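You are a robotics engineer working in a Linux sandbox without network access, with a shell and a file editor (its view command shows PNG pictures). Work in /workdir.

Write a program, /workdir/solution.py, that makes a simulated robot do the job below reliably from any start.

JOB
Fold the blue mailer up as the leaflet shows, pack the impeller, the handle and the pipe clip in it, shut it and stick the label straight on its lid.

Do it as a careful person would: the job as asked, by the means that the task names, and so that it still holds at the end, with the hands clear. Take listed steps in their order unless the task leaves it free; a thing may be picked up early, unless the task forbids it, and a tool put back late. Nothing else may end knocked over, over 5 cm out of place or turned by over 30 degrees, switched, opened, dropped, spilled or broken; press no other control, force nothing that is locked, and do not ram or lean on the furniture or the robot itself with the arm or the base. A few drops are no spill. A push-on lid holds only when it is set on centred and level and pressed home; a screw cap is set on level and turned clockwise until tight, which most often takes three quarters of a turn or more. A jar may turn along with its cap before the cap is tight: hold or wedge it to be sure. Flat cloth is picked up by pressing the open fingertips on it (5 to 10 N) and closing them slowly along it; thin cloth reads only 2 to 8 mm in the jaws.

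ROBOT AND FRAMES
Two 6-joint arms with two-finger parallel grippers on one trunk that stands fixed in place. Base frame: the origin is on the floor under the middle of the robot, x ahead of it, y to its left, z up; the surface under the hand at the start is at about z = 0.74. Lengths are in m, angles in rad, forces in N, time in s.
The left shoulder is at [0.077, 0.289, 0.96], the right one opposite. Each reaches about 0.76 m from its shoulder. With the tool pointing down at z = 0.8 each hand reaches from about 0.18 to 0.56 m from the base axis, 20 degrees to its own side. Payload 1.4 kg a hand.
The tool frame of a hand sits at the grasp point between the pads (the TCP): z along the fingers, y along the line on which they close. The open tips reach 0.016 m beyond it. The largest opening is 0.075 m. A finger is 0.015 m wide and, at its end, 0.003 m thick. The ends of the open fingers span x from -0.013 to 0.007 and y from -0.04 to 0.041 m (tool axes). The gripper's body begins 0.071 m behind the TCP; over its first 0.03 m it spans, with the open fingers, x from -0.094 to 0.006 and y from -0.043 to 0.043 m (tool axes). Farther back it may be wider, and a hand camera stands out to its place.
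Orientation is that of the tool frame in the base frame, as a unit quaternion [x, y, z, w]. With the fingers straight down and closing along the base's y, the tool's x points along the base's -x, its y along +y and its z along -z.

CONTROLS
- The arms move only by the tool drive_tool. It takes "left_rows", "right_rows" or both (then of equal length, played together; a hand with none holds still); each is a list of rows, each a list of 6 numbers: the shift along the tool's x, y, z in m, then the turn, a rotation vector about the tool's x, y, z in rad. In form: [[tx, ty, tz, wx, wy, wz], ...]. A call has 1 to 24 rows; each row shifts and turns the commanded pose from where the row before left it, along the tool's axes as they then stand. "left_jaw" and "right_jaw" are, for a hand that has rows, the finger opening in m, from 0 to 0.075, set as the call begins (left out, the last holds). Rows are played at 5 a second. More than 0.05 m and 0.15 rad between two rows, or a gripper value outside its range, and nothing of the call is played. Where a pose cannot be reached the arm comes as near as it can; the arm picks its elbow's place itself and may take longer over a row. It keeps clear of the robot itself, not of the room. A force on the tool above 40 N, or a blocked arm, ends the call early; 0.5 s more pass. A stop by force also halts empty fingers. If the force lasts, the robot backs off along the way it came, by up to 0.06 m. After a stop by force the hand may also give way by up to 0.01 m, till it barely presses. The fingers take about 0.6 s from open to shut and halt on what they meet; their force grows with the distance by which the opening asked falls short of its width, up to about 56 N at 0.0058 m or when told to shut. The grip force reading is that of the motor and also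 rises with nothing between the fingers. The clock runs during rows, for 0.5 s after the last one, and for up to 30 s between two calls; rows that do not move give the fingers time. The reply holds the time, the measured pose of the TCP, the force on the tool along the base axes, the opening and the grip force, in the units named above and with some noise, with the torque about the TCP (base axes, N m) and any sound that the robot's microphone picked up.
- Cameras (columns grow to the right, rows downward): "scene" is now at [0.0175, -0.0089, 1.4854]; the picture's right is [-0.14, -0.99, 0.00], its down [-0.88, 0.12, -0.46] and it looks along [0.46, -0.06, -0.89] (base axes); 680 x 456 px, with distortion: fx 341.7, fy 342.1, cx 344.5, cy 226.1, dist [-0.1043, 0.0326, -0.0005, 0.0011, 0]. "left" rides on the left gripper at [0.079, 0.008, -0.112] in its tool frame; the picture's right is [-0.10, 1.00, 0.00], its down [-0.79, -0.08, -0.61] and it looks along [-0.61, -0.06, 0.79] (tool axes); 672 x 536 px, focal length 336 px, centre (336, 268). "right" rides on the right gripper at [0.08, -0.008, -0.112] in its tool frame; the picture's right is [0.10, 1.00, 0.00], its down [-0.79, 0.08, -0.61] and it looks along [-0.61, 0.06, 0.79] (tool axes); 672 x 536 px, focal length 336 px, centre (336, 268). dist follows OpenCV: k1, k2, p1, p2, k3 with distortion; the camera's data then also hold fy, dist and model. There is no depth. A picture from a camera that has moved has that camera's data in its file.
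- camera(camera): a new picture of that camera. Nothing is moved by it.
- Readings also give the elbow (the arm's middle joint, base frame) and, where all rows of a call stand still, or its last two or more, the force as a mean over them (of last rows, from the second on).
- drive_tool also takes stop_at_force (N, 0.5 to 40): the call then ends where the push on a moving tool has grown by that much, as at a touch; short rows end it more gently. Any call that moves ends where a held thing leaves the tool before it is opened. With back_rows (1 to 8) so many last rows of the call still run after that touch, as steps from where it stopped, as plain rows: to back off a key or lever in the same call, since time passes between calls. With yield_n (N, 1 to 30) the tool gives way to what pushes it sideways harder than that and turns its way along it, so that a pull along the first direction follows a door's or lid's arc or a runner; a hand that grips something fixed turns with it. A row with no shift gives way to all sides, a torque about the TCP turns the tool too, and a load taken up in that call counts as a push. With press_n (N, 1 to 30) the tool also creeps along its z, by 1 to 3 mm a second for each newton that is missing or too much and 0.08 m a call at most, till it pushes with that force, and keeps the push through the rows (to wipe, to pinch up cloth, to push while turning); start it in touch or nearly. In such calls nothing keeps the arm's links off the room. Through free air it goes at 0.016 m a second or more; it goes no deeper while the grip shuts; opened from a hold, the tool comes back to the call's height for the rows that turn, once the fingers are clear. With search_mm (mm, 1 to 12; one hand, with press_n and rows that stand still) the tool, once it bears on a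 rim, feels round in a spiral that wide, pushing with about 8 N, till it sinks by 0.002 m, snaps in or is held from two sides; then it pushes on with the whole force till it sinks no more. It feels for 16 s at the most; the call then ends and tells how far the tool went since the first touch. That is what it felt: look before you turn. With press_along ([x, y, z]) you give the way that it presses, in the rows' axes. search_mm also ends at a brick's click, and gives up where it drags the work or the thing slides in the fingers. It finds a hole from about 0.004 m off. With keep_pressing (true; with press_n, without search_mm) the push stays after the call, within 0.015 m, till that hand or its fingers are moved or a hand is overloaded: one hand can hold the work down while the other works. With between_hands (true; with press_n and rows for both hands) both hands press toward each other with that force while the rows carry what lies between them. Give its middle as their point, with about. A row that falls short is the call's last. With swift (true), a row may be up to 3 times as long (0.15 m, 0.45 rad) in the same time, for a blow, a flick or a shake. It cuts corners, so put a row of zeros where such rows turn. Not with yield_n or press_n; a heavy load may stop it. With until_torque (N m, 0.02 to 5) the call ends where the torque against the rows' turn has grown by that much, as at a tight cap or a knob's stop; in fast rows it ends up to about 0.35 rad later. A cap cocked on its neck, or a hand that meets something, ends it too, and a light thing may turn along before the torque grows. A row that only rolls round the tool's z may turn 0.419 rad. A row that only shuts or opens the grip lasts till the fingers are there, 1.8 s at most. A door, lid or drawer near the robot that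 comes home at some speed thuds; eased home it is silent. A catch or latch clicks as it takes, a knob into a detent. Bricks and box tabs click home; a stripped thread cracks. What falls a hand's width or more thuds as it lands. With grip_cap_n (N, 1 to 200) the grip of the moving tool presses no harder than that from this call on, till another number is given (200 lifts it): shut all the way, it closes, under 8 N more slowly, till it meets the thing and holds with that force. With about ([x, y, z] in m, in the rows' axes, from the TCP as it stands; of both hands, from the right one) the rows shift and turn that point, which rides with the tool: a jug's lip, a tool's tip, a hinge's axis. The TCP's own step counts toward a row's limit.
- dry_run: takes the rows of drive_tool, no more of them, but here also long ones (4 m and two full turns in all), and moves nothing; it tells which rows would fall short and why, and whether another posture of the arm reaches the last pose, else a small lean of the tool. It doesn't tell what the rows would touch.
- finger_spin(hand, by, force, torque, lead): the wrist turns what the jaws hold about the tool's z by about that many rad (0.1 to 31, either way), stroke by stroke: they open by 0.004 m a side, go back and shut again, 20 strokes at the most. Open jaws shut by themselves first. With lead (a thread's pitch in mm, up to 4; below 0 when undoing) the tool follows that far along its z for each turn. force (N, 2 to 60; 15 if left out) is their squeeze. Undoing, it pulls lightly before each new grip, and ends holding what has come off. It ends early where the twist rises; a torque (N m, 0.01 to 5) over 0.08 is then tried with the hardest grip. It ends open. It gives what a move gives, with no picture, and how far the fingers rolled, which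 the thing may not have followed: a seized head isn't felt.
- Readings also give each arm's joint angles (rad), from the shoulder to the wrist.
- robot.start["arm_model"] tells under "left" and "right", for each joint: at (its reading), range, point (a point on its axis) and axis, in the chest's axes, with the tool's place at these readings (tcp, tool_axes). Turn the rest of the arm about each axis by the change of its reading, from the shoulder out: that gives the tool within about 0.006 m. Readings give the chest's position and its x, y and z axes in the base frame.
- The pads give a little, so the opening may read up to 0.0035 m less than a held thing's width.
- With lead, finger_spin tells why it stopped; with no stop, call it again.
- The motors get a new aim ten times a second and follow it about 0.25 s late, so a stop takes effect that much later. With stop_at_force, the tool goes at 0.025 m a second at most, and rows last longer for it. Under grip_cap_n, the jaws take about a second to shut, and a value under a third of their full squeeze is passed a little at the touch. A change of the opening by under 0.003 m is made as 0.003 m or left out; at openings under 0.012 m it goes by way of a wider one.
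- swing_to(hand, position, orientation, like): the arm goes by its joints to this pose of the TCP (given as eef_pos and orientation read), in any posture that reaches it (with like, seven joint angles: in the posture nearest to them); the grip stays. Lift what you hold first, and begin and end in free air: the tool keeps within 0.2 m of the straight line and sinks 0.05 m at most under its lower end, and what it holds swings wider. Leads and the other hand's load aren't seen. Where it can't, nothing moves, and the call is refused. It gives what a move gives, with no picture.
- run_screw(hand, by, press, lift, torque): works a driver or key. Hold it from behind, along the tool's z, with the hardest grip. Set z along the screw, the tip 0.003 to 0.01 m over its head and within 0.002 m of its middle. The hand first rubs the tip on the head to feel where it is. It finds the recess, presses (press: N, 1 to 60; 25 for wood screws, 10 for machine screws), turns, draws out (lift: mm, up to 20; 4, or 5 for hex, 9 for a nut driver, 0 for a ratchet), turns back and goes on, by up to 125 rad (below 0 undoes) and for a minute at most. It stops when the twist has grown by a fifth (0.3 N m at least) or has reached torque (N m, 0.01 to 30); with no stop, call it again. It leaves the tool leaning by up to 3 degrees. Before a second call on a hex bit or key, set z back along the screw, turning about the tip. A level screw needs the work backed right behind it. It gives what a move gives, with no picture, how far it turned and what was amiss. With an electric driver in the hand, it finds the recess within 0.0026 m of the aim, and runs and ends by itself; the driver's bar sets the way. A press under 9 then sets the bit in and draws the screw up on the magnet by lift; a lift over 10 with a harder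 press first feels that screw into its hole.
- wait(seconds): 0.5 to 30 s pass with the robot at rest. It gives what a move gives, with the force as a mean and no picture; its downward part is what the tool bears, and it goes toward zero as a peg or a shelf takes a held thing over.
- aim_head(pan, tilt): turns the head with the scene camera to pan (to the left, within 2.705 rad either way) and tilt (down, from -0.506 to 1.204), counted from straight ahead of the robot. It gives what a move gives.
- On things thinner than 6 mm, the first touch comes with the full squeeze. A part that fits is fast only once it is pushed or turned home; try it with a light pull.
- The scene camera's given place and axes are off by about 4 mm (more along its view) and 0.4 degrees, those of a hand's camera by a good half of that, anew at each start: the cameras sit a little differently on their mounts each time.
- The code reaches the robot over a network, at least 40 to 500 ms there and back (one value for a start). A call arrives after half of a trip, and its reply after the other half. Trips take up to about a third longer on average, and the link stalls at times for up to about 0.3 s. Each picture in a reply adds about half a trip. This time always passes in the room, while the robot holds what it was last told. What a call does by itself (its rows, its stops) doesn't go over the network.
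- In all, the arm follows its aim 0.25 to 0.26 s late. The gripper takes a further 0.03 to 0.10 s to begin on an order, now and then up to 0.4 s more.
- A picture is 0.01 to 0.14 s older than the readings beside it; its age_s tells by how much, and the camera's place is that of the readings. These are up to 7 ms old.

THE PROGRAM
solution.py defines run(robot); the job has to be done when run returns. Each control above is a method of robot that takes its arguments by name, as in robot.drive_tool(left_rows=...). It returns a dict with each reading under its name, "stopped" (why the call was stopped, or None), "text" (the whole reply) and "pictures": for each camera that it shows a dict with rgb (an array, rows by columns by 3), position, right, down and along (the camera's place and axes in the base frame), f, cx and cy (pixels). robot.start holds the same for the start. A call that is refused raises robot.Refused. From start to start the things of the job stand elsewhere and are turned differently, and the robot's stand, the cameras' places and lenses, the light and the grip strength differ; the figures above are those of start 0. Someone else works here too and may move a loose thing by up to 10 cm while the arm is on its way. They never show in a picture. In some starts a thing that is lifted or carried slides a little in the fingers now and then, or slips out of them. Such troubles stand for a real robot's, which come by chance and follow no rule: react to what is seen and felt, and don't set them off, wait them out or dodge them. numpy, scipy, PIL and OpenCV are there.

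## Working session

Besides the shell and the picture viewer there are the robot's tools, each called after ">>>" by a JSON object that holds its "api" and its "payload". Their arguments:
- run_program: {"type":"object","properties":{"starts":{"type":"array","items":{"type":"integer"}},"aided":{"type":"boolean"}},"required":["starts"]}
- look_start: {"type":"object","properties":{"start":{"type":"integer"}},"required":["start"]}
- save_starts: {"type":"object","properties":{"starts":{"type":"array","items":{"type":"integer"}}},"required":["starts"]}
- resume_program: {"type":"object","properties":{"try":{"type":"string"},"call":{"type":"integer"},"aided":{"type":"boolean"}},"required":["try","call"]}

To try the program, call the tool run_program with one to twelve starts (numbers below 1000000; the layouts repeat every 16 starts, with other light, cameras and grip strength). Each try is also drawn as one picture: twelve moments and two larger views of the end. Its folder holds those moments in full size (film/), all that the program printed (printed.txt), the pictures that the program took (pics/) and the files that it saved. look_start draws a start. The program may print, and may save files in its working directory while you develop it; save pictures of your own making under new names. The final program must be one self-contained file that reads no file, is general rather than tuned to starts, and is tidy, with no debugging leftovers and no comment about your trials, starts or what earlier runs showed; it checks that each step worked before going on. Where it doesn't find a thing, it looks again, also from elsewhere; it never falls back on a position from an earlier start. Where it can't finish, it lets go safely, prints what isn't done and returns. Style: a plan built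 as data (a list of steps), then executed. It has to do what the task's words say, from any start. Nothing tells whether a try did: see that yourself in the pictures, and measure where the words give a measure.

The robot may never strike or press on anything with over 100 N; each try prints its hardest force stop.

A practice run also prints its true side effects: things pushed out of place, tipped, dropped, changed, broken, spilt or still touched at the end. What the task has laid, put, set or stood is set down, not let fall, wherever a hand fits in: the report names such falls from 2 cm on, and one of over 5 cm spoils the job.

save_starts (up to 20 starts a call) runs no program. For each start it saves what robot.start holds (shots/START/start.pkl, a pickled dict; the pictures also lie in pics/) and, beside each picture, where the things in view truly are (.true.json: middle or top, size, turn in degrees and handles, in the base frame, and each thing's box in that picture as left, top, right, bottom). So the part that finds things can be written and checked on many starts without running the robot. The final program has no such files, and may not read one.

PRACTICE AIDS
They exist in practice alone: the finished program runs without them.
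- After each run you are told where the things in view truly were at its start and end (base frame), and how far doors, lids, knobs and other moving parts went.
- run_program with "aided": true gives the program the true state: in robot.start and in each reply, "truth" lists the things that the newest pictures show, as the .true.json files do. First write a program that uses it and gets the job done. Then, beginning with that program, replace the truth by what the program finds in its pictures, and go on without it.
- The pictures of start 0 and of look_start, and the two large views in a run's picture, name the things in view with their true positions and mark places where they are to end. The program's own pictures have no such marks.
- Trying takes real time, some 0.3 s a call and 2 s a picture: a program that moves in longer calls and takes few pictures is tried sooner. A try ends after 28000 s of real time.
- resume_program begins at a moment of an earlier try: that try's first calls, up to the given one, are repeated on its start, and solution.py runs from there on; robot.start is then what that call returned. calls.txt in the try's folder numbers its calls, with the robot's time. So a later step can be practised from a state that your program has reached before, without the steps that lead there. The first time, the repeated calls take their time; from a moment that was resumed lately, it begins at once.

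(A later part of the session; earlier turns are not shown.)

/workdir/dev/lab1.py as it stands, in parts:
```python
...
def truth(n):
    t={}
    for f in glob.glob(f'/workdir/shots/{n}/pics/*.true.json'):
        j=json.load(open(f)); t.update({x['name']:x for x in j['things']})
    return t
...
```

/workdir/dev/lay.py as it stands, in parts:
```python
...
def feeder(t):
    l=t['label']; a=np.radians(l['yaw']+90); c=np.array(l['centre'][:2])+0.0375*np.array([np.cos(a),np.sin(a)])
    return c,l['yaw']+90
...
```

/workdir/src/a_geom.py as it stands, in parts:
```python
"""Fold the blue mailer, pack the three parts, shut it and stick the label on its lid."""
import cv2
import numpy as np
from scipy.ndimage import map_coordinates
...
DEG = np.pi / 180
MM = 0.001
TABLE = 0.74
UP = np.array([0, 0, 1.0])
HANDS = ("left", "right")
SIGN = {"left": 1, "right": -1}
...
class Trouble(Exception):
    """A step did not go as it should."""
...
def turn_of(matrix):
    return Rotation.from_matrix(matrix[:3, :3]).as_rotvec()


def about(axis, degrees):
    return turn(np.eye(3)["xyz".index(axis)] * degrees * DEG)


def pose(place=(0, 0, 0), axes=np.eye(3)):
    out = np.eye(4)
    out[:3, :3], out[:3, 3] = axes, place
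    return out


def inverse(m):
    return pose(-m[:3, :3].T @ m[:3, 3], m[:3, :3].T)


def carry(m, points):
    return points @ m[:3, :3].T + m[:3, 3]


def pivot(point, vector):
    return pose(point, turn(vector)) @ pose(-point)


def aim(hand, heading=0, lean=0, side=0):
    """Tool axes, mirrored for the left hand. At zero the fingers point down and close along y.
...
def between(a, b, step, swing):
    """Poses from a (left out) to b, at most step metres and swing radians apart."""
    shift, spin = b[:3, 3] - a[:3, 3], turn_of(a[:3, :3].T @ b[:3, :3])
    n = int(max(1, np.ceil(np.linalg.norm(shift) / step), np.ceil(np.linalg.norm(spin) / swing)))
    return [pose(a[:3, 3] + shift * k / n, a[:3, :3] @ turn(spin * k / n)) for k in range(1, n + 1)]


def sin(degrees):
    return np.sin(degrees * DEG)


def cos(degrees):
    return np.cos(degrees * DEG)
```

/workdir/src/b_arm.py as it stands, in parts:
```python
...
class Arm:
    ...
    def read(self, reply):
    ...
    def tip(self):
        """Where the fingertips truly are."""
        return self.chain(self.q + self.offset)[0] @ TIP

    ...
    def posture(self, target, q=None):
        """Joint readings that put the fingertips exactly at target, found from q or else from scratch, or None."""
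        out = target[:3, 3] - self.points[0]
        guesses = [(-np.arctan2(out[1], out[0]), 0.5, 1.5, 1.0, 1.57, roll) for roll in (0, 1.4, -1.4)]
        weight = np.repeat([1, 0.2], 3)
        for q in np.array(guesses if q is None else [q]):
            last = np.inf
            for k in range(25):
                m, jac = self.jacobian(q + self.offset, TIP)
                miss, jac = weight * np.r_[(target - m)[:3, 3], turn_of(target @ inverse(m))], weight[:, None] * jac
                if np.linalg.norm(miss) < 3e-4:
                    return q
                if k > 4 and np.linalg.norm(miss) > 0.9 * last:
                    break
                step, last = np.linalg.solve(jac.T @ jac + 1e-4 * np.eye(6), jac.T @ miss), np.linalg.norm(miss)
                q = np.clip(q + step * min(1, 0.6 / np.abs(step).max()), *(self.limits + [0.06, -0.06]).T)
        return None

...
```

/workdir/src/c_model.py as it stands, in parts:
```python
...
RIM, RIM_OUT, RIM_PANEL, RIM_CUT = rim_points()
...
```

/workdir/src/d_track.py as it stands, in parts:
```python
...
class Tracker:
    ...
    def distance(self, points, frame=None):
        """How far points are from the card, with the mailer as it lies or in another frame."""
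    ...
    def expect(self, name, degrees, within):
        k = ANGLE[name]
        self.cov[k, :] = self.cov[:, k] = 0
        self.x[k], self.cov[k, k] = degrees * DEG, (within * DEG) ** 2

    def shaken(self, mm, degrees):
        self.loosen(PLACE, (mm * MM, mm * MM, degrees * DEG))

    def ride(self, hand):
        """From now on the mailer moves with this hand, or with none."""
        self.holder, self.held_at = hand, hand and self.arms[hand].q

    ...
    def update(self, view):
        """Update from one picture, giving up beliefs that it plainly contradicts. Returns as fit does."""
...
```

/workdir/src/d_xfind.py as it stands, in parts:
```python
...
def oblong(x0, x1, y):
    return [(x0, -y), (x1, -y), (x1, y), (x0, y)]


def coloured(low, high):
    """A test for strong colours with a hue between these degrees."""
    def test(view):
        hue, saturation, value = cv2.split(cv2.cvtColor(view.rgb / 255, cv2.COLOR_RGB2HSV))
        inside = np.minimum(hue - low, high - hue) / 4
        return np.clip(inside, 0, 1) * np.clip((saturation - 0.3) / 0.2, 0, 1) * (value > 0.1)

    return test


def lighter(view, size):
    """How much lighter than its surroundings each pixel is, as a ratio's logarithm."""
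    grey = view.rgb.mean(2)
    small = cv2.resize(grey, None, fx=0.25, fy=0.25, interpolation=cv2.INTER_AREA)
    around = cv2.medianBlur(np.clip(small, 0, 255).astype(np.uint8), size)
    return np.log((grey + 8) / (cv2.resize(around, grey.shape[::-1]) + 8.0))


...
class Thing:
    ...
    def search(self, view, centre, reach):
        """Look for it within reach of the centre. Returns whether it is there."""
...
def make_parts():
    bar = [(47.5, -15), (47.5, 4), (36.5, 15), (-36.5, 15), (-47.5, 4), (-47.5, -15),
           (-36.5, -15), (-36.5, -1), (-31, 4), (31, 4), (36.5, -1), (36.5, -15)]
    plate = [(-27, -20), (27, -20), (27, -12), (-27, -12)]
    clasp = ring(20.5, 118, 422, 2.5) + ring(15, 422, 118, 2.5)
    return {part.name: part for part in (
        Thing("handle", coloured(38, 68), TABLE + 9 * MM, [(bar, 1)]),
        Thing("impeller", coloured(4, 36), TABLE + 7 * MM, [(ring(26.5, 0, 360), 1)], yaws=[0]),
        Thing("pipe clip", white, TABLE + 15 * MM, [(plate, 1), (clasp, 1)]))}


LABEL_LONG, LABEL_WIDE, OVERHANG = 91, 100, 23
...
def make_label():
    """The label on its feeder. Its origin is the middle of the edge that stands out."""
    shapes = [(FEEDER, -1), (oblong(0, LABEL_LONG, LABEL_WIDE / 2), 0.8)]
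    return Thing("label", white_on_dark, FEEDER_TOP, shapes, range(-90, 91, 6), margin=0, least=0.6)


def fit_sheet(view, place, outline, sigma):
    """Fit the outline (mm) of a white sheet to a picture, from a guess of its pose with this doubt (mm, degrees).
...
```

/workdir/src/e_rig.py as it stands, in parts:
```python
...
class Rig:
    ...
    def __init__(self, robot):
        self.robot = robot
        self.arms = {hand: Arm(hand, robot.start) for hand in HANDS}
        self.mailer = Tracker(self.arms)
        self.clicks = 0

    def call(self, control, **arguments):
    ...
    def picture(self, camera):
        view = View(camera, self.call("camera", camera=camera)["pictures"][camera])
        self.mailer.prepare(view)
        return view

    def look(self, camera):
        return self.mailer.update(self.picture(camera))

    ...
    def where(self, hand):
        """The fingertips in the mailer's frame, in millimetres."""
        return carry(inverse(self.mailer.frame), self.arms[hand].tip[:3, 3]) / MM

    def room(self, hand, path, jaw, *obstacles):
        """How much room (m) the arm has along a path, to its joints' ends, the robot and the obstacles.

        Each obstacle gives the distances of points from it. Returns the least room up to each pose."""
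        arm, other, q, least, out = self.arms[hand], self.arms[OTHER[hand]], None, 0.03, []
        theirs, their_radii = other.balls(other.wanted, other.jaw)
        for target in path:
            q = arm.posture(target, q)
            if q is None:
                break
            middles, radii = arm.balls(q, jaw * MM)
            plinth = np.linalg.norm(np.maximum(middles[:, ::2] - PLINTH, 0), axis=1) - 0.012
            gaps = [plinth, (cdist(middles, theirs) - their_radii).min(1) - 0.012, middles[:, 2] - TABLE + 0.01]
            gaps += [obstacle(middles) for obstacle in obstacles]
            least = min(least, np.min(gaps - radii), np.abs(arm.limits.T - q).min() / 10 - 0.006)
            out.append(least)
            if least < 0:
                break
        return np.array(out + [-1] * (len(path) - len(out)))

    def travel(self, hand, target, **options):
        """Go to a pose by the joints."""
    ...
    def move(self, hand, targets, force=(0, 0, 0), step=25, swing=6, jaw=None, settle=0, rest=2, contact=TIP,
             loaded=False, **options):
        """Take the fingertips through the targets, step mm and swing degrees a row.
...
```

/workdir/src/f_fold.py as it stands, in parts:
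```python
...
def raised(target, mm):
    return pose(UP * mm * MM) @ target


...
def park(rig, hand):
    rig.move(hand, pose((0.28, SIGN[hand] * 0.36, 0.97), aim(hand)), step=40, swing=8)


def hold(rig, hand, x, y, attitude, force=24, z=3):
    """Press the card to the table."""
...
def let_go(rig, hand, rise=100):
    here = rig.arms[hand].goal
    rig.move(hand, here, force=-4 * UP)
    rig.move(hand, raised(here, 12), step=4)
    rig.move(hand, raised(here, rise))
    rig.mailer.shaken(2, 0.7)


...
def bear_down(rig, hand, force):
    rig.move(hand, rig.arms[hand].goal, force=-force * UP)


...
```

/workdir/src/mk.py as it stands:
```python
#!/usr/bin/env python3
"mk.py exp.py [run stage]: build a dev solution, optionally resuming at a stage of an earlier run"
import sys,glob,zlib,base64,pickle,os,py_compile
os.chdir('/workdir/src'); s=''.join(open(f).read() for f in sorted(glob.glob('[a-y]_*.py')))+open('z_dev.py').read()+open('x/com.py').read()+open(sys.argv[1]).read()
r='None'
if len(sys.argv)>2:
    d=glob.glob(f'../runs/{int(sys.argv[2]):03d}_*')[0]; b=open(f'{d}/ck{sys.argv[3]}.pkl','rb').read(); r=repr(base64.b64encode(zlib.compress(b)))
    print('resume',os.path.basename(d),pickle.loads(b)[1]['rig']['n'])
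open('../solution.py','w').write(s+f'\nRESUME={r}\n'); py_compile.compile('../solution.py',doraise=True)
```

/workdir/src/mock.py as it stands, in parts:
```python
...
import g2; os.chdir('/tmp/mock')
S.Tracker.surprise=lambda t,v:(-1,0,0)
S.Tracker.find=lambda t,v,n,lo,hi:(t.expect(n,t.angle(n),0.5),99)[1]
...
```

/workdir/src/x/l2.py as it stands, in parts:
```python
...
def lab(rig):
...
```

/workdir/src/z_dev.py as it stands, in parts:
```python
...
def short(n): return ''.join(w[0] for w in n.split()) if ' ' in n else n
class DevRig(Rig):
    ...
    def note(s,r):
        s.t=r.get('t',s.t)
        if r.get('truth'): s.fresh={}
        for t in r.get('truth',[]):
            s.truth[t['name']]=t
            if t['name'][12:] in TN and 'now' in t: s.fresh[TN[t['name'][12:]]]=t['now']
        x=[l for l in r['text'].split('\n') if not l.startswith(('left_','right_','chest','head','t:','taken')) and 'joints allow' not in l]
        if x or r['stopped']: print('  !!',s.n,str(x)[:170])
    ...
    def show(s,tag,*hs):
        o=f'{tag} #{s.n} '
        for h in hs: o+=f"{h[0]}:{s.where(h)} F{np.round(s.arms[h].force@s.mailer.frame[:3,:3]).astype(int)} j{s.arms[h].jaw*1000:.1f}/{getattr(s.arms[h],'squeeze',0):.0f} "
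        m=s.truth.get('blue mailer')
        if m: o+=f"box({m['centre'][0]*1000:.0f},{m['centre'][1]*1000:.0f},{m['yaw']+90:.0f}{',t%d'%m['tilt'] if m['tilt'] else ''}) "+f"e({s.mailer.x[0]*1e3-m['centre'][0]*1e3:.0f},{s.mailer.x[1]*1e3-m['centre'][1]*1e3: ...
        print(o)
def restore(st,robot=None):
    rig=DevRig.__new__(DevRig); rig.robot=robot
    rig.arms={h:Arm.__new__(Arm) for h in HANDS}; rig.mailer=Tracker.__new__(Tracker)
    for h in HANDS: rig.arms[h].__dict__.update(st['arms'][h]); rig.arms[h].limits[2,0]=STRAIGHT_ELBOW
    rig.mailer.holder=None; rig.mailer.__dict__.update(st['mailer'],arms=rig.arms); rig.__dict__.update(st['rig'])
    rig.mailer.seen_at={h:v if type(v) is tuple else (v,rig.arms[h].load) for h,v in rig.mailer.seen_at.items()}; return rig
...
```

```bash
cd /workdir/src; python3 - <<'EOF'
s=open('b_arm.py').read()
s=s.replace("guesses = [(-np.arctan2(out[1], out[0]), 0.5","guesses = [(-SIGN[self.hand] * np.arctan2(out[1], out[0]), 0.5")
open('b_arm.py','w').write(s)
s=open('e_rig.py').read()
s=s.replace("Each obstacle gives the distances of points from it.","Each obstacle gives its distances from points while the hand is at a pose.\n       ")
s=s.replace("gaps += [obstacle(middles) for obstacle in obstacles]","gaps += [obstacle(middles, target) for obstacle in obstacles]")
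s=s.replace("        self.clicks = 0\n","        self.parts, self.label = make_parts(), make_label()\n        self.clicks = 0\n")
open('e_rig.py','w').write(s)
s=open('z_dev.py').read()
s=s.replace("rig.__dict__.update(st['rig'])","rig.parts,rig.label=make_parts(),make_label(); rig.__dict__.update(st['rig'])")
open('z_dev.py','w').write(s)
s=open('d_xfind.py').read()
a=s.index('def coloured'); b=s.index('def lighter')
s=s[:a]+'''def coloured(low, high, view):
    """Where the picture has a strong colour with a hue between these degrees."""
    hue, saturation, value = cv2.split(cv2.cvtColor(view.rgb / 255, cv2.COLOR_RGB2HSV))
    inside = np.minimum(hue - low, high - hue) / 4
    return np.clip(inside, 0, 1) * np.clip((saturation - 0.3) / 0.2, 0, 1) * (value > 0.1)


'''+s[b:]
s=s.replace("coloured(38, 68)","partial(coloured, 38, 68)").replace("coloured(4, 36)","partial(coloured, 4, 36)")
open('d_xfind.py','w').write(s)
s=open('a_geom.py').read()
s=s.replace('import cv2\n','from functools import partial\nfrom itertools import product\n\nimport cv2\n')
open('a_geom.py','w').write(s)
s=open('f_fold.py').read()
s=s.replace("folding\n\n\n","folding\n\n")
s=s.replace("""    rig.move(hand, pose((0.28, SIGN[hand] * 0.36, 0.97), aim(hand)), step=40, swing=8)
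""",'''    """Take a hand up, and out of the head camera's way."""
    here = rig.arms[hand].goal
    if here[2, 3] < 0.9:
        rig.move(hand, raised(here, (0.9 - here[2, 3]) / MM))
    rig.travel(hand, pose((0.3, SIGN[hand] * 0.42, 1.05), aim(hand, -20, 25)))
''')
open('f_fold.py','w').write(s)
EOF
cat > g_shove.py <<'EOF'


# ---------------------------------------------------------------- sliding the mailer

HUB = np.array([49, 0, 0]) * MM
NEAREST, FARTHEST = 0.18, 0.63


def to_feeder(rig, points, target=None):
    local = carry(inverse(rig.label.pose), points) - ((OVERHANG + 60) * MM, 0, -0.05)
    return np.linalg.norm(np.maximum(np.abs(local) - (0.06, 0.06, 0.05), 0), axis=1)


def route(rig, goal):
    """The mailer's frames on its way to the goal, clear of the robot, the leaflet and the feeder."""
    start, poses = rig.mailer.frame, np.array(list(rig.mailer.poses.values()))[RIM_PANEL[::3]]
    rim = carry(inverse(start), np.einsum("nij,nj->ni", poses[:, :3, :3], RIM[::3]) + poses[:, :3, 3])
    far = max(FARTHEST, *(carry(frame, rim)[:, 0].max() for frame in (start, goal)))
    near = min(NEAREST, *(carry(frame, rim)[:, 0].min() for frame in (start, goal)))
    gap = min(0.015, *(to_feeder(rig, carry(frame, rim)).min() - MM for frame in (start, goal)))
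    frames = [start]
    for frame in between(start @ pose(HUB), goal @ pose(HUB), 0.03, 12 * DEG):
        frame = frame @ pose(-HUB)
        ahead = carry(frame, rim)[:, 0]
        frame[0, 3] += max(near - ahead.min(), min(0, far - ahead.max()))
        while to_feeder(rig, carry(frame, rim)).min() < gap:
            frame[1, 3] += 0.005
        frames.append(frame)
    return frames


def plan_stroke(rig, frames, spots):
    """The hand, and its pose on the mailer, that can take the mailer farthest through the frames."""
    best = (1, 0, None, None)
    for hand, spot, heading, lean in product(HANDS, spots, (0, 30, -30, 60, 90, -60, 120), (15, 0, 30)):
        grip = inverse(frames[0]) @ pose(carry(frames[0], np.multiply(spot, MM)), aim(hand, heading, lean))
        room = rig.room(hand, [frame @ grip for frame in frames], 75, partial(to_feeder, rig),
                        lambda points, target: rig.mailer.distance(points, target @ inverse(grip)) - 0.004)
        n = int((room > 0.004).sum())
        if n > 1 and (n, room[n - 1]) > best[:2] and rig.room(hand, [raised(frames[0] @ grip, 90)], 75)[0] > 0:
            best = (n, room[n - 1], hand, grip)
            if n == len(frames) and room[-1] > 0.009:
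                break
    if best[2] is None:
        raise Trouble("neither hand reaches the mailer")
    return best[2], best[3], frames[:best[0]]


def off_by(rig, goal):
    change = inverse(goal) @ rig.mailer.frame
    return np.linalg.norm(change[:2, 3]) / MM, abs(turn_of(change)[2]) / DEG


def shove(rig, x, y, yaw, spots, force=13):
    """Press both open fingertips on the mailer, at one of the spots, and slide it to a place on the table."""
    goal = pose((x, y, TABLE), about("z", yaw))
    for _ in range(6):
        if np.all(np.less(off_by(rig, goal), (10, 3))):
            return
        hand, grip, frames = plan_stroke(rig, route(rig, goal), spots)
        arm = rig.arms[hand]
        rig.show(f"stroke {hand} {grip[:3,3]*1e3} {grip[:3,2]*10} {len(frames)}")
        rig.travel(hand, raised(frames[0] @ grip, 90), jaw=75)
        rig.look(hand)
        rig.move(hand, raised(rig.mailer.frame @ grip, 9), step=15, settle=1)
        rig.move(hand, rig.mailer.frame @ grip, step=3, force=-4 * UP)
        bear_down(rig, hand, force)
        rig.mailer.ride(hand)
        grip[:2, 3] = rig.where(hand)[:2] * MM
        path = [frame @ grip for frame in frames]
        for _ in range(3):
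            ways = np.diff([place[:3, 3] for place in path], axis=0)
            drags = 0.3 * force * ways / (np.linalg.norm(ways, axis=1)[:, None] + 0.004)
            rig.move(hand, path[1:], step=12, swing=5, force=drags - force * UP)
            rig.mailer.shaken(6, 4)
            rig.look("scene")
            rig.show("  slid", hand)
            if np.all(np.less(off_by(rig, frames[-1]), (6, 2))):
                break
            change = frames[-1] @ inverse(rig.mailer.frame)
            path = [arm.goal, pose((change @ arm.tip - arm.tip)[:3, 3]) @ pose(arm.goal[:3, 3], (change @ arm.goal)[:3, :3])]
            if rig.room(hand, path, 75)[-1] < 0:
                break
        rig.mailer.ride(None)
        rig.move(hand, pose(arm.tip[:3, 3], arm.goal[:3, :3]), force=-3 * UP)
        let_go(rig, hand, 90)
        park(rig, hand)
        rig.look("scene")
        rig.show("shoved")
    if np.any(np.greater(off_by(rig, goal), (15, 5))):
        raise Trouble("the mailer doesn't slide to its place")
EOF
cat > i_label.py <<'EOF'


# ---------------------------------------------------------------- the label

LIP = 30.3
LID_TOP = 68.5
LABEL_HOME = pose(np.array([-LABEL_LONG / 2, -20, LID_TOP]) * MM)


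class Pinch:
    """The right hand's hold on a front corner of the label: which corner, and how the hand comes to it."""

    def __init__(self, corner, skew, flip, rise):
        self.corner, self.rise = corner, rise
        self.reach = min(18, 24 * cos(rise))
        self.jaw = min(75, 2 * (self.reach * sin(rise) + 8) / cos(rise))
        self.on_lip = pose((-self.reach * MM, corner * 42 * MM, 0), about("z", skew) @ about("y", 90) @ about("z", 90 * flip))

    def place(self, label, rise, back=0):
        """The fingertips' pose with the label's lip bent up by rise degrees."""
        return label @ pose((LIP * MM, 0, 0), about("y", rise)) @ self.on_lip @ pose((0, 0, -back * MM))

    def peel(self, label):
        """The way that prises the corner up and draws the label off sideways."""
        hinge = np.array([0, self.corner * 30 * MM, 0])
        return [self.place(label @ pose(np.array([0, -self.corner * inward, up]) * MM)
                           @ pivot(hinge, (self.corner * roll * DEG, 0, 0)), self.rise)
                for inward, up, roll in ((0, 2, 20), (6, 20, 20), (15, 45, 10), (20, 80, 0))]

    def lay(self, home, slope, rise, up=0):
        """The fingertips' pose with the label's far edge at its place, and the label sloping up from it."""
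        far = np.array([LABEL_LONG * MM, 0, 0])
        return self.place(raised(home, up) @ pivot(far, (0, slope * DEG, 0)), rise - slope)


def plan_pinch(rig, home):
    """The pinch, and the lip's rise on the lid, that leave the right arm most room at both ends."""
    label, options = rig.label.pose, []
    for corner, skew, flip in product((1, -1), (0, -15, 15, -30, 30, -45), (-1, 1)):
        ends = [[], []]
        for rise in (30, 45, 60):
            pinch = Pinch(corner, skew, flip, rise)
            path = [pinch.place(label, rise, 25), pinch.place(label, rise), *pinch.peel(label)]
            room = rig.room("right", path, pinch.jaw, partial(to_feeder, rig))[-1]
            ends[0].append((min(room, 0.012) - rise * 1e-4, rise, pinch))
            path = [pinch.lay(home, rise, rise, 40), pinch.lay(home, 0, rise), pinch.place(home, rise, 40)]
            ends[1].append((min(rig.room("right", path, 14)[-1], 0.012) - rise * 1e-4, rise))
        (first, _, pinch), (second, rise) = max(ends[0]), max(ends[1])
        options.append((min(first, second) - abs(skew) * 5e-5 - 0.001 * (corner < 0), len(options), pinch, rise))
    room, _, pinch, rise = max(options)
    if room < -0.012:
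        raise Trouble("the right hand can't reach the label")
    rig.show(f"pinch {room*1e3:.1f} corner {pinch.corner} rise {pinch.rise} {rise} z {pinch.on_lip[:3,2]*10} x {pinch.on_lip[:3,0]*10}")
    return pinch, rise


def see_label(rig, hand):
    """The label's pose as the hand's camera sees it."""
    view, outline = rig.picture(hand), oblong(0, LABEL_LONG, LABEL_WIDE / 2)
    found, share = fit_sheet(view, rig.label.pose, outline, (12, 12, 10, 3, 3, 4))
    rig.show(f"  label {share:.2f} {(inverse(rig.label.pose)@found)[:3,3]*1e3} {turn_of(inverse(rig.label.pose)@found)/DEG}")
    if share < 0.55:
        raise Trouble("the label isn't where it was")
    rig.label.pose = found
    return found


def take_label(rig):
    """Pinch a corner of the label's lip and peel the label off its feeder."""
    hand, arm = "right", rig.arms["right"]
    pinch, rig.lay_rise = plan_pinch(rig, rig.mailer.frame @ LABEL_HOME)
    rig.pinch, label = pinch, rig.label.pose
    rig.travel(hand, pinch.peel(label)[-1], jaw=pinch.jaw)
    label = see_label(rig, hand)
    rig.move(hand, [raised(pinch.place(label, pinch.rise, 25), 25), pinch.place(label, pinch.rise, 25)], step=12, settle=1)
    label = see_label(rig, hand)
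    rig.move(hand, pinch.place(label, pinch.rise), step=6, settle=2)
    rig.call("camera", camera=hand)
    rig.move(hand, arm.goal, jaw=0, rest=6)
    path = pinch.peel(label)
    for target, pull in zip(path, (3, 3, 1, 0)):
        rig.move(hand, target, step=4, swing=4, force=pull * UP, loaded=True)
        rig.call("camera", camera=hand); rig.show(f"peel {(arm.tip-target)[:3,3]*1e3} {rig.lab()}", hand)


def stick_label(rig):
    """Lay the label on the lid, hold it there and draw the glued finger out from under it."""
    hand, other, arm, pinch, rise = "right", "left", rig.arms["right"], rig.pinch, rig.lay_rise

    def lay(slope, up):
        return pinch.lay(rig.mailer.frame @ LABEL_HOME, slope, rise, up)

    rig.move(hand, raised(arm.goal, 50), loaded=True)
    rig.travel(hand, lay(rise + 12, 45), loaded=True)
    rig.look(hand)
    rig.move(hand, lay(rise + 12, 8), step=10, settle=1, loaded=True)
    rig.call("camera", camera=hand); rig.show(f"over {rig.lab()}", hand)
    rig.move(hand, [lay(slope, 0) for slope in np.linspace(rise + 8, 14, 4)], step=5, settle=1, loaded=True)
    rig.look(hand); rig.show(f"near {rig.lab()}", hand)
    rig.move(hand, lay(10, 0), step=3, settle=2, loaded=True)
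    rig.move(hand, lay(0, -1), step=3, force=-UP, loaded=True)
    rig.call("camera", camera=hand); rig.show(f"laid {rig.lab()}", hand)
    rig.mailer.shaken(2, 1)
    hold(rig, other, 22, -20 + pinch.corner * 30, (95, 25, 0), 12, LID_TOP)
    rig.move(hand, pose(arm.tip[:3, 3], arm.goal[:3, :3]), jaw=12, rest=4)
    rig.call("camera", camera=hand); rig.show(f"open {rig.lab()}", hand)
    g = arm.goal
    for f in (2, 4, 6, 8, 11):
        rig.move(other, rig.arms[other].goal, force=-12 * UP + 0.6 * f * g[:3, 2] * (1, 1, 0))
        rig.move(hand, g, force=-f * g[:3, 2], rest=4)
        rig.call("camera", camera=hand); rig.show(f"pull {f} {rig.lab()}", hand, other)
        if np.linalg.norm((arm.tip - g)[:3, 3]) > 0.015:
            break
    rig.move(hand, g @ pose((0, 0, -0.04)), step=4)
    rig.call("camera", camera=hand); rig.show(f"out {rig.lab()}", hand)
EOF
cat >> z_dev.py <<'EOF'
def _lab(s):
    t=s.truth['label']; m=s.truth['blue mailer']; p=carry(inverse(pose((*m['centre'][:2],TABLE),about('z',m['yaw']+90))),np.array(t['centre']))*1e3
    return f"L{p.round()} yaw{t['yaw']-m['yaw']:.0f} t{t['tilt']} z{t.get('foot_top_z')} f{s.truth.get('label feeder',{}).get('centre')}"
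DevRig.lab=_lab
EOF
cat > x/l3.py <<'EOF'
def pre(rig):
    for h in HANDS: park(rig,h)
    for n in ('lid','tuck','left wing','right wing'): rig.mailer.expect(n,91,0.5)
    v=rig.picture('scene'); rig.mailer.update(v)
    t=rig.truth['label']; L=pose(t['centre'],about('z',t['yaw']+90))@pose((-0.0455,0,0))
    if not rig.label.search(v,(0.42,-0.35),(0.28,0.3)): rig.label.pose=L
    print('label',rig.label.score,(inverse(L)@rig.label.pose)[:3,3]*1e3,turn_of(inverse(L)@rig.label.pose)/DEG)
DEV=[(stop,)]*40+[(pre,),(shove,0.42,0.0,30,[(0,0,LID_TOP)],9),(take_label,),(stick_label,),(stop,)]
EOF
sed -i 's/^S.Tracker.surprise=/S.fit_sheet=lambda v,p,o,s:(p,1.0)\nS.Tracker.surprise=/' mock.py
./mk.py x/l3.py 78 40; time python3 mock.py 11 v | cut -c1-200; python3 mock.py 11
```

```text
resume 078_start11 509
== 40 pre @509 t=1058.2
  !! 510 ['']
  !! 511 ['']
  !! 512 ['']
label 0.45647046 [0. 0. 0.] [0. 0. 0.]
== 41 shove 0.42 0.0 30 [(0, 0, 68.5)] 9 @512 t=0
stroke left [ 0.   0.  68.5] [ 2.6 -0.  -9.7] 4 #512 box(405,63,1) e(-0,5,-0) back=91 front=89 li=90 lt=89 lw=89 lid=91 rfe=90 ro=90 rt=93 tuck=88
  !! 513 ['']
  !! 514 ['']
  look514 left 0/196 d [0. 0. 0.]
  !! 515 ['']
  !! 516 ['']
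  !! 517 ['']
  !! 518 ['']
  !! 519 ['']
  slid #519 l:[-0.   0.  68.5] F[0 0 0] j75.0/33 box(405,63,1) e(15,-63,29) back=91 front=89 li=90 lt=89 lw=89 lid=91 rfe=90 ro=90 rt=93 tuck=88
  !! 520 ['']
  !! 521 ['']
  !! 522 ['']
  !! 523 ['']
  !! 524 ['']
  !! 525 ['']
  !! 526 ['']
shoved #526 box(405,63,1) e(15,-63,29) back=91 front=89 li=90 lt=89 lw=89 lid=91 rfe=90 ro=90 rt=93 tuck=88
== 42 take_label @526 t=0
pinch -0.4 corner 1 rise 60 45 z [ 7.1 -7.1  0. ] x [-7.1 -7.1 -0. ] #526 box(405,63,1) e(15,-63,29) back=91 front=89 li=90 lt=89 lw=89 lid=91 rfe=90 ro=90 rt=93 tuck=88
  !! 527 ['']
  !! 528 ['']
  label 1.00 [0. 0. 0.] [0. 0. 0.] #528 box(405,63,1) e(15,-63,29) back=91 front=89 li=90 lt=89 lw=89 lid=91 rfe=90 ro=90 rt=93 tuck=88
  !! 529 ['']
  !! 530 ['']
  label 1.00 [0. 0. 0.] [0. 0. 0.] #530 box(405,63,1) e(15,-63,29) back=91 front=89 li=90 lt=89 lw=89 lid=91 rfe=90 ro=90 rt=93 tuck=88
  !! 531 ['']
  !! 532 ['']
  !! 533 ['']
  !! 534 ['']
  !! 535 ['']
peel [-0.  0. -0.] L[-179. -360.   75.] yaw-30 t0 z[0.814, 0.816] f[0.264, -0.319, 0.777] #535 r:[-291.4 -128.2   90.9] F[0 0 0] j0.0/33 box(405,63,1) e(15,-63,29) back=91 front=89 li=90 lt=89 lw=89 l
  !! 536 ['']
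  !! 537 ['']
peel [-0. -0. -0.] L[-179. -360.   75.] yaw-30 t0 z[0.814, 0.816] f[0.264, -0.319, 0.777] #537 r:[-296.6 -131.3  108.9] F[0 0 0] j0.0/33 box(405,63,1) e(15,-63,29) back=91 front=89 li=90 lt=89 lw=89 l
  !! 538 ['']
  !! 539 ['']
peel [0. 0. 0.] L[-179. -360.   75.] yaw-30 t0 z[0.814, 0.816] f[0.264, -0.319, 0.777] #539 r:[-302.3 -134.8  132.3] F[0 0 0] j0.0/33 box(405,63,1) e(15,-63,29) back=91 front=89 li=90 lt=89 lw=89 lid=
  !! 540 ['']
  !! 541 ['']
peel [0. 0. 0.] L[-179. -360.   75.] yaw-30 t0 z[0.814, 0.816] f[0.264, -0.319, 0.777] #541 r:[-304.9 -136.3  165.4] F[0 0 0] j0.0/33 box(405,63,1) e(15,-63,29) back=91 front=89 li=90 lt=89 lw=89 lid=
== 43 stick_label @541 t=0
  !! 542 ['']
  !! 543 ['']
  !! 544 ['']
  look544 right 0/143 d [0. 0. 0.]
  !! 545 ['']
  !! 546 ['']
over L[-179. -360.   75.] yaw-30 t0 z[0.814, 0.816] f[0.264, -0.319, 0.777] #546 r:[  4.   22.  135.9] F[0 0 0] j0.0/33 box(405,63,1) e(15,-63,29) back=91 front=89 li=90 lt=89 lw=89 lid=91 rfe=90 ro=9
  !! 547 ['']
  !! 548 ['']
  look548 right 0/161 d [0. 0. 0.]
near L[-179. -360.   75.] yaw-30 t0 z[0.814, 0.816] f[0.264, -0.319, 0.777] #548 r:[-21.9  22.   91.7] F[0 0 0] j0.0/33 box(405,63,1) e(15,-63,29) back=91 front=89 li=90 lt=89 lw=89 lid=91 rfe=90 ro=9
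  !! 549 ['']
  !! 550 ['']
  !! 551 ['']
laid L[-179. -360.   75.] yaw-30 t0 z[0.814, 0.816] f[0.264, -0.319, 0.777] #551 r:[-23.7  22.   76. ] F[0 0 0] j0.0/33 box(405,63,1) e(15,-63,29) back=91 front=89 li=90 lt=89 lw=89 lid=91 rfe=90 ro=9
  !! 552 ['']
  !! 553 ['']
  look553 left 0/82 d [0. 0. 0.]
  !! 554 ['']
  !! 555 ['']
  !! 556 ['']
hold #556 l:[22.  10.  68.5] F[0 0 0] j0.0/33 box(405,63,1) e(15,-63,29) back=91 front=89 li=90 lt=89 lw=89 lid=91 rfe=90 ro=90 rt=93 tuck=88
  !! 557 ['']
  !! 558 ['']
open L[-179. -360.   75.] yaw-30 t0 z[0.814, 0.816] f[0.264, -0.319, 0.777] #558 r:[-23.7  22.   76. ] F[0 0 0] j12.0/33 box(405,63,1) e(15,-63,29) back=91 front=89 li=90 lt=89 lw=89 lid=91 rfe=90 ro=
  !! 559 ['']
  !! 560 ['']
  !! 561 ['']
pull 2 L[-179. -360.   75.] yaw-30 t0 z[0.814, 0.816] f[0.264, -0.319, 0.777] #561 r:[-23.7  22.   76. ] F[0 0 0] j12.0/33 l:[22.  10.  68.5] F[0 0 0] j0.0/33 box(405,63,1) e(15,-63,29) back=91 front=
  !! 562 ['']
  !! 563 ['']
  !! 564 ['']
pull 4 L[-179. -360.   75.] yaw-30 t0 z[0.814, 0.816] f[0.264, -0.319, 0.777] #564 r:[-23.7  22.   76. ] F[0 0 0] j12.0/33 l:[22.  10.  68.5] F[0 0 0] j0.0/33 box(405,63,1) e(15,-63,29) back=91 front=
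  !! 565 ['']
  !! 566 ['']
  !! 567 ['']
pull 6 L[-179. -360.   75.] yaw-30 t0 z[0.814, 0.816] f[0.264, -0.319, 0.777] #567 r:[-23.7  22.   76. ] F[0 0 0] j12.0/33 l:[22.  10.  68.5] F[0 0 0] j0.0/33 box(405,63,1) e(15,-63,29) back=91 front=
  !! 568 ['']
  !! 569 ['']
  !! 570 ['']
pull 8 L[-179. -360.   75.] yaw-30 t0 z[0.814, 0.816] f[0.264, -0.319, 0.777] #570 r:[-23.7  22.   76. ] F[0 0 0] j12.0/33 l:[22.  10.  68.5] F[0 0 0] j0.0/33 box(405,63,1) e(15,-63,29) back=91 front=
  !! 571 ['']
  !! 572 ['']
  !! 573 ['']
pull 11 L[-179. -360.   75.] yaw-30 t0 z[0.814, 0.816] f[0.264, -0.319, 0.777] #573 r:[-23.7  22.   76. ] F[0 0 0] j12.0/33 l:[22.  10.  68.5] F[0 0 0] j0.0/33 box(405,63,1) e(15,-63,29) back=91 front
  !! 574 ['']
  !! 575 ['']
out L[-179. -360.   75.] yaw-30 t0 z[0.814, 0.816] f[0.264, -0.319, 0.777] #575 r:[-43.7  50.3  96. ] F[0 0 0] j12.0/33 box(405,63,1) e(15,-63,29) back=91 front=89 li=90 lt=89 lw=89 lid=91 rfe=90 ro=9
== 44 stop @575 t=0

== 40 pre @509
== 41 shove 0.42 0.0 30 [(0, 0, 68.5)] 9 @512
== 42 take_label @526
== 43 stick_label @541 r:bent -11@541-541(-305,-136,215) r:carm 14@556-556(-24,22,76)
== 44 stop @575
real	0m11.675s
user	0m10.921s
sys	0m0.458s
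```

```bash
cd /workdir/src; python3 - <<'EOF'
s=open('i_label.py').read()
s=s.replace("    rig.move(hand, raised(arm.goal, 50), loaded=True)\n","")
open('i_label.py','w').write(s)
s=open('z_dev.py').read()
s=s.replace("if not l.startswith(('left_'","if l and not l.startswith(('left_'")
s=s.replace("""+' '.join(f'{short(n)}={a:.0f}' for n,a in sorted(s.fresh.items()) if abs(a)>1.5)
""","""
        said=s.__dict__.setdefault('said',{}); new={n:a for n,a in sorted(s.fresh.items()) if abs(a-said.get(n,0))>1.5}; said.update(new)
        o+=' '.join(f'{short(n)}={a:.0f}' for n,a in new.items())
""")
s=s.replace("""        if m: o+=f"box(""","""        b=m and (round(m['centre'][0]*500),round(m['centre'][1]*500),m['yaw'],m['tilt'],*np.round(s.mailer.x[:2]*300))
        if m and b!=s.__dict__.get('lastbox'): s.lastbox=b; o+=f"box(""")
open('z_dev.py','w').write(s)
EOF
./mk.py x/l3.py 78 40; python3 mock.py 11
```

```text
resume 078_start11 509
== 40 pre @509
== 41 shove 0.42 0.0 30 [(0, 0, 68.5)] 9 @512
== 42 take_label @526
== 43 stick_label @541 r:carm 14@555-555(-24,22,76)
== 44 stop @574
```

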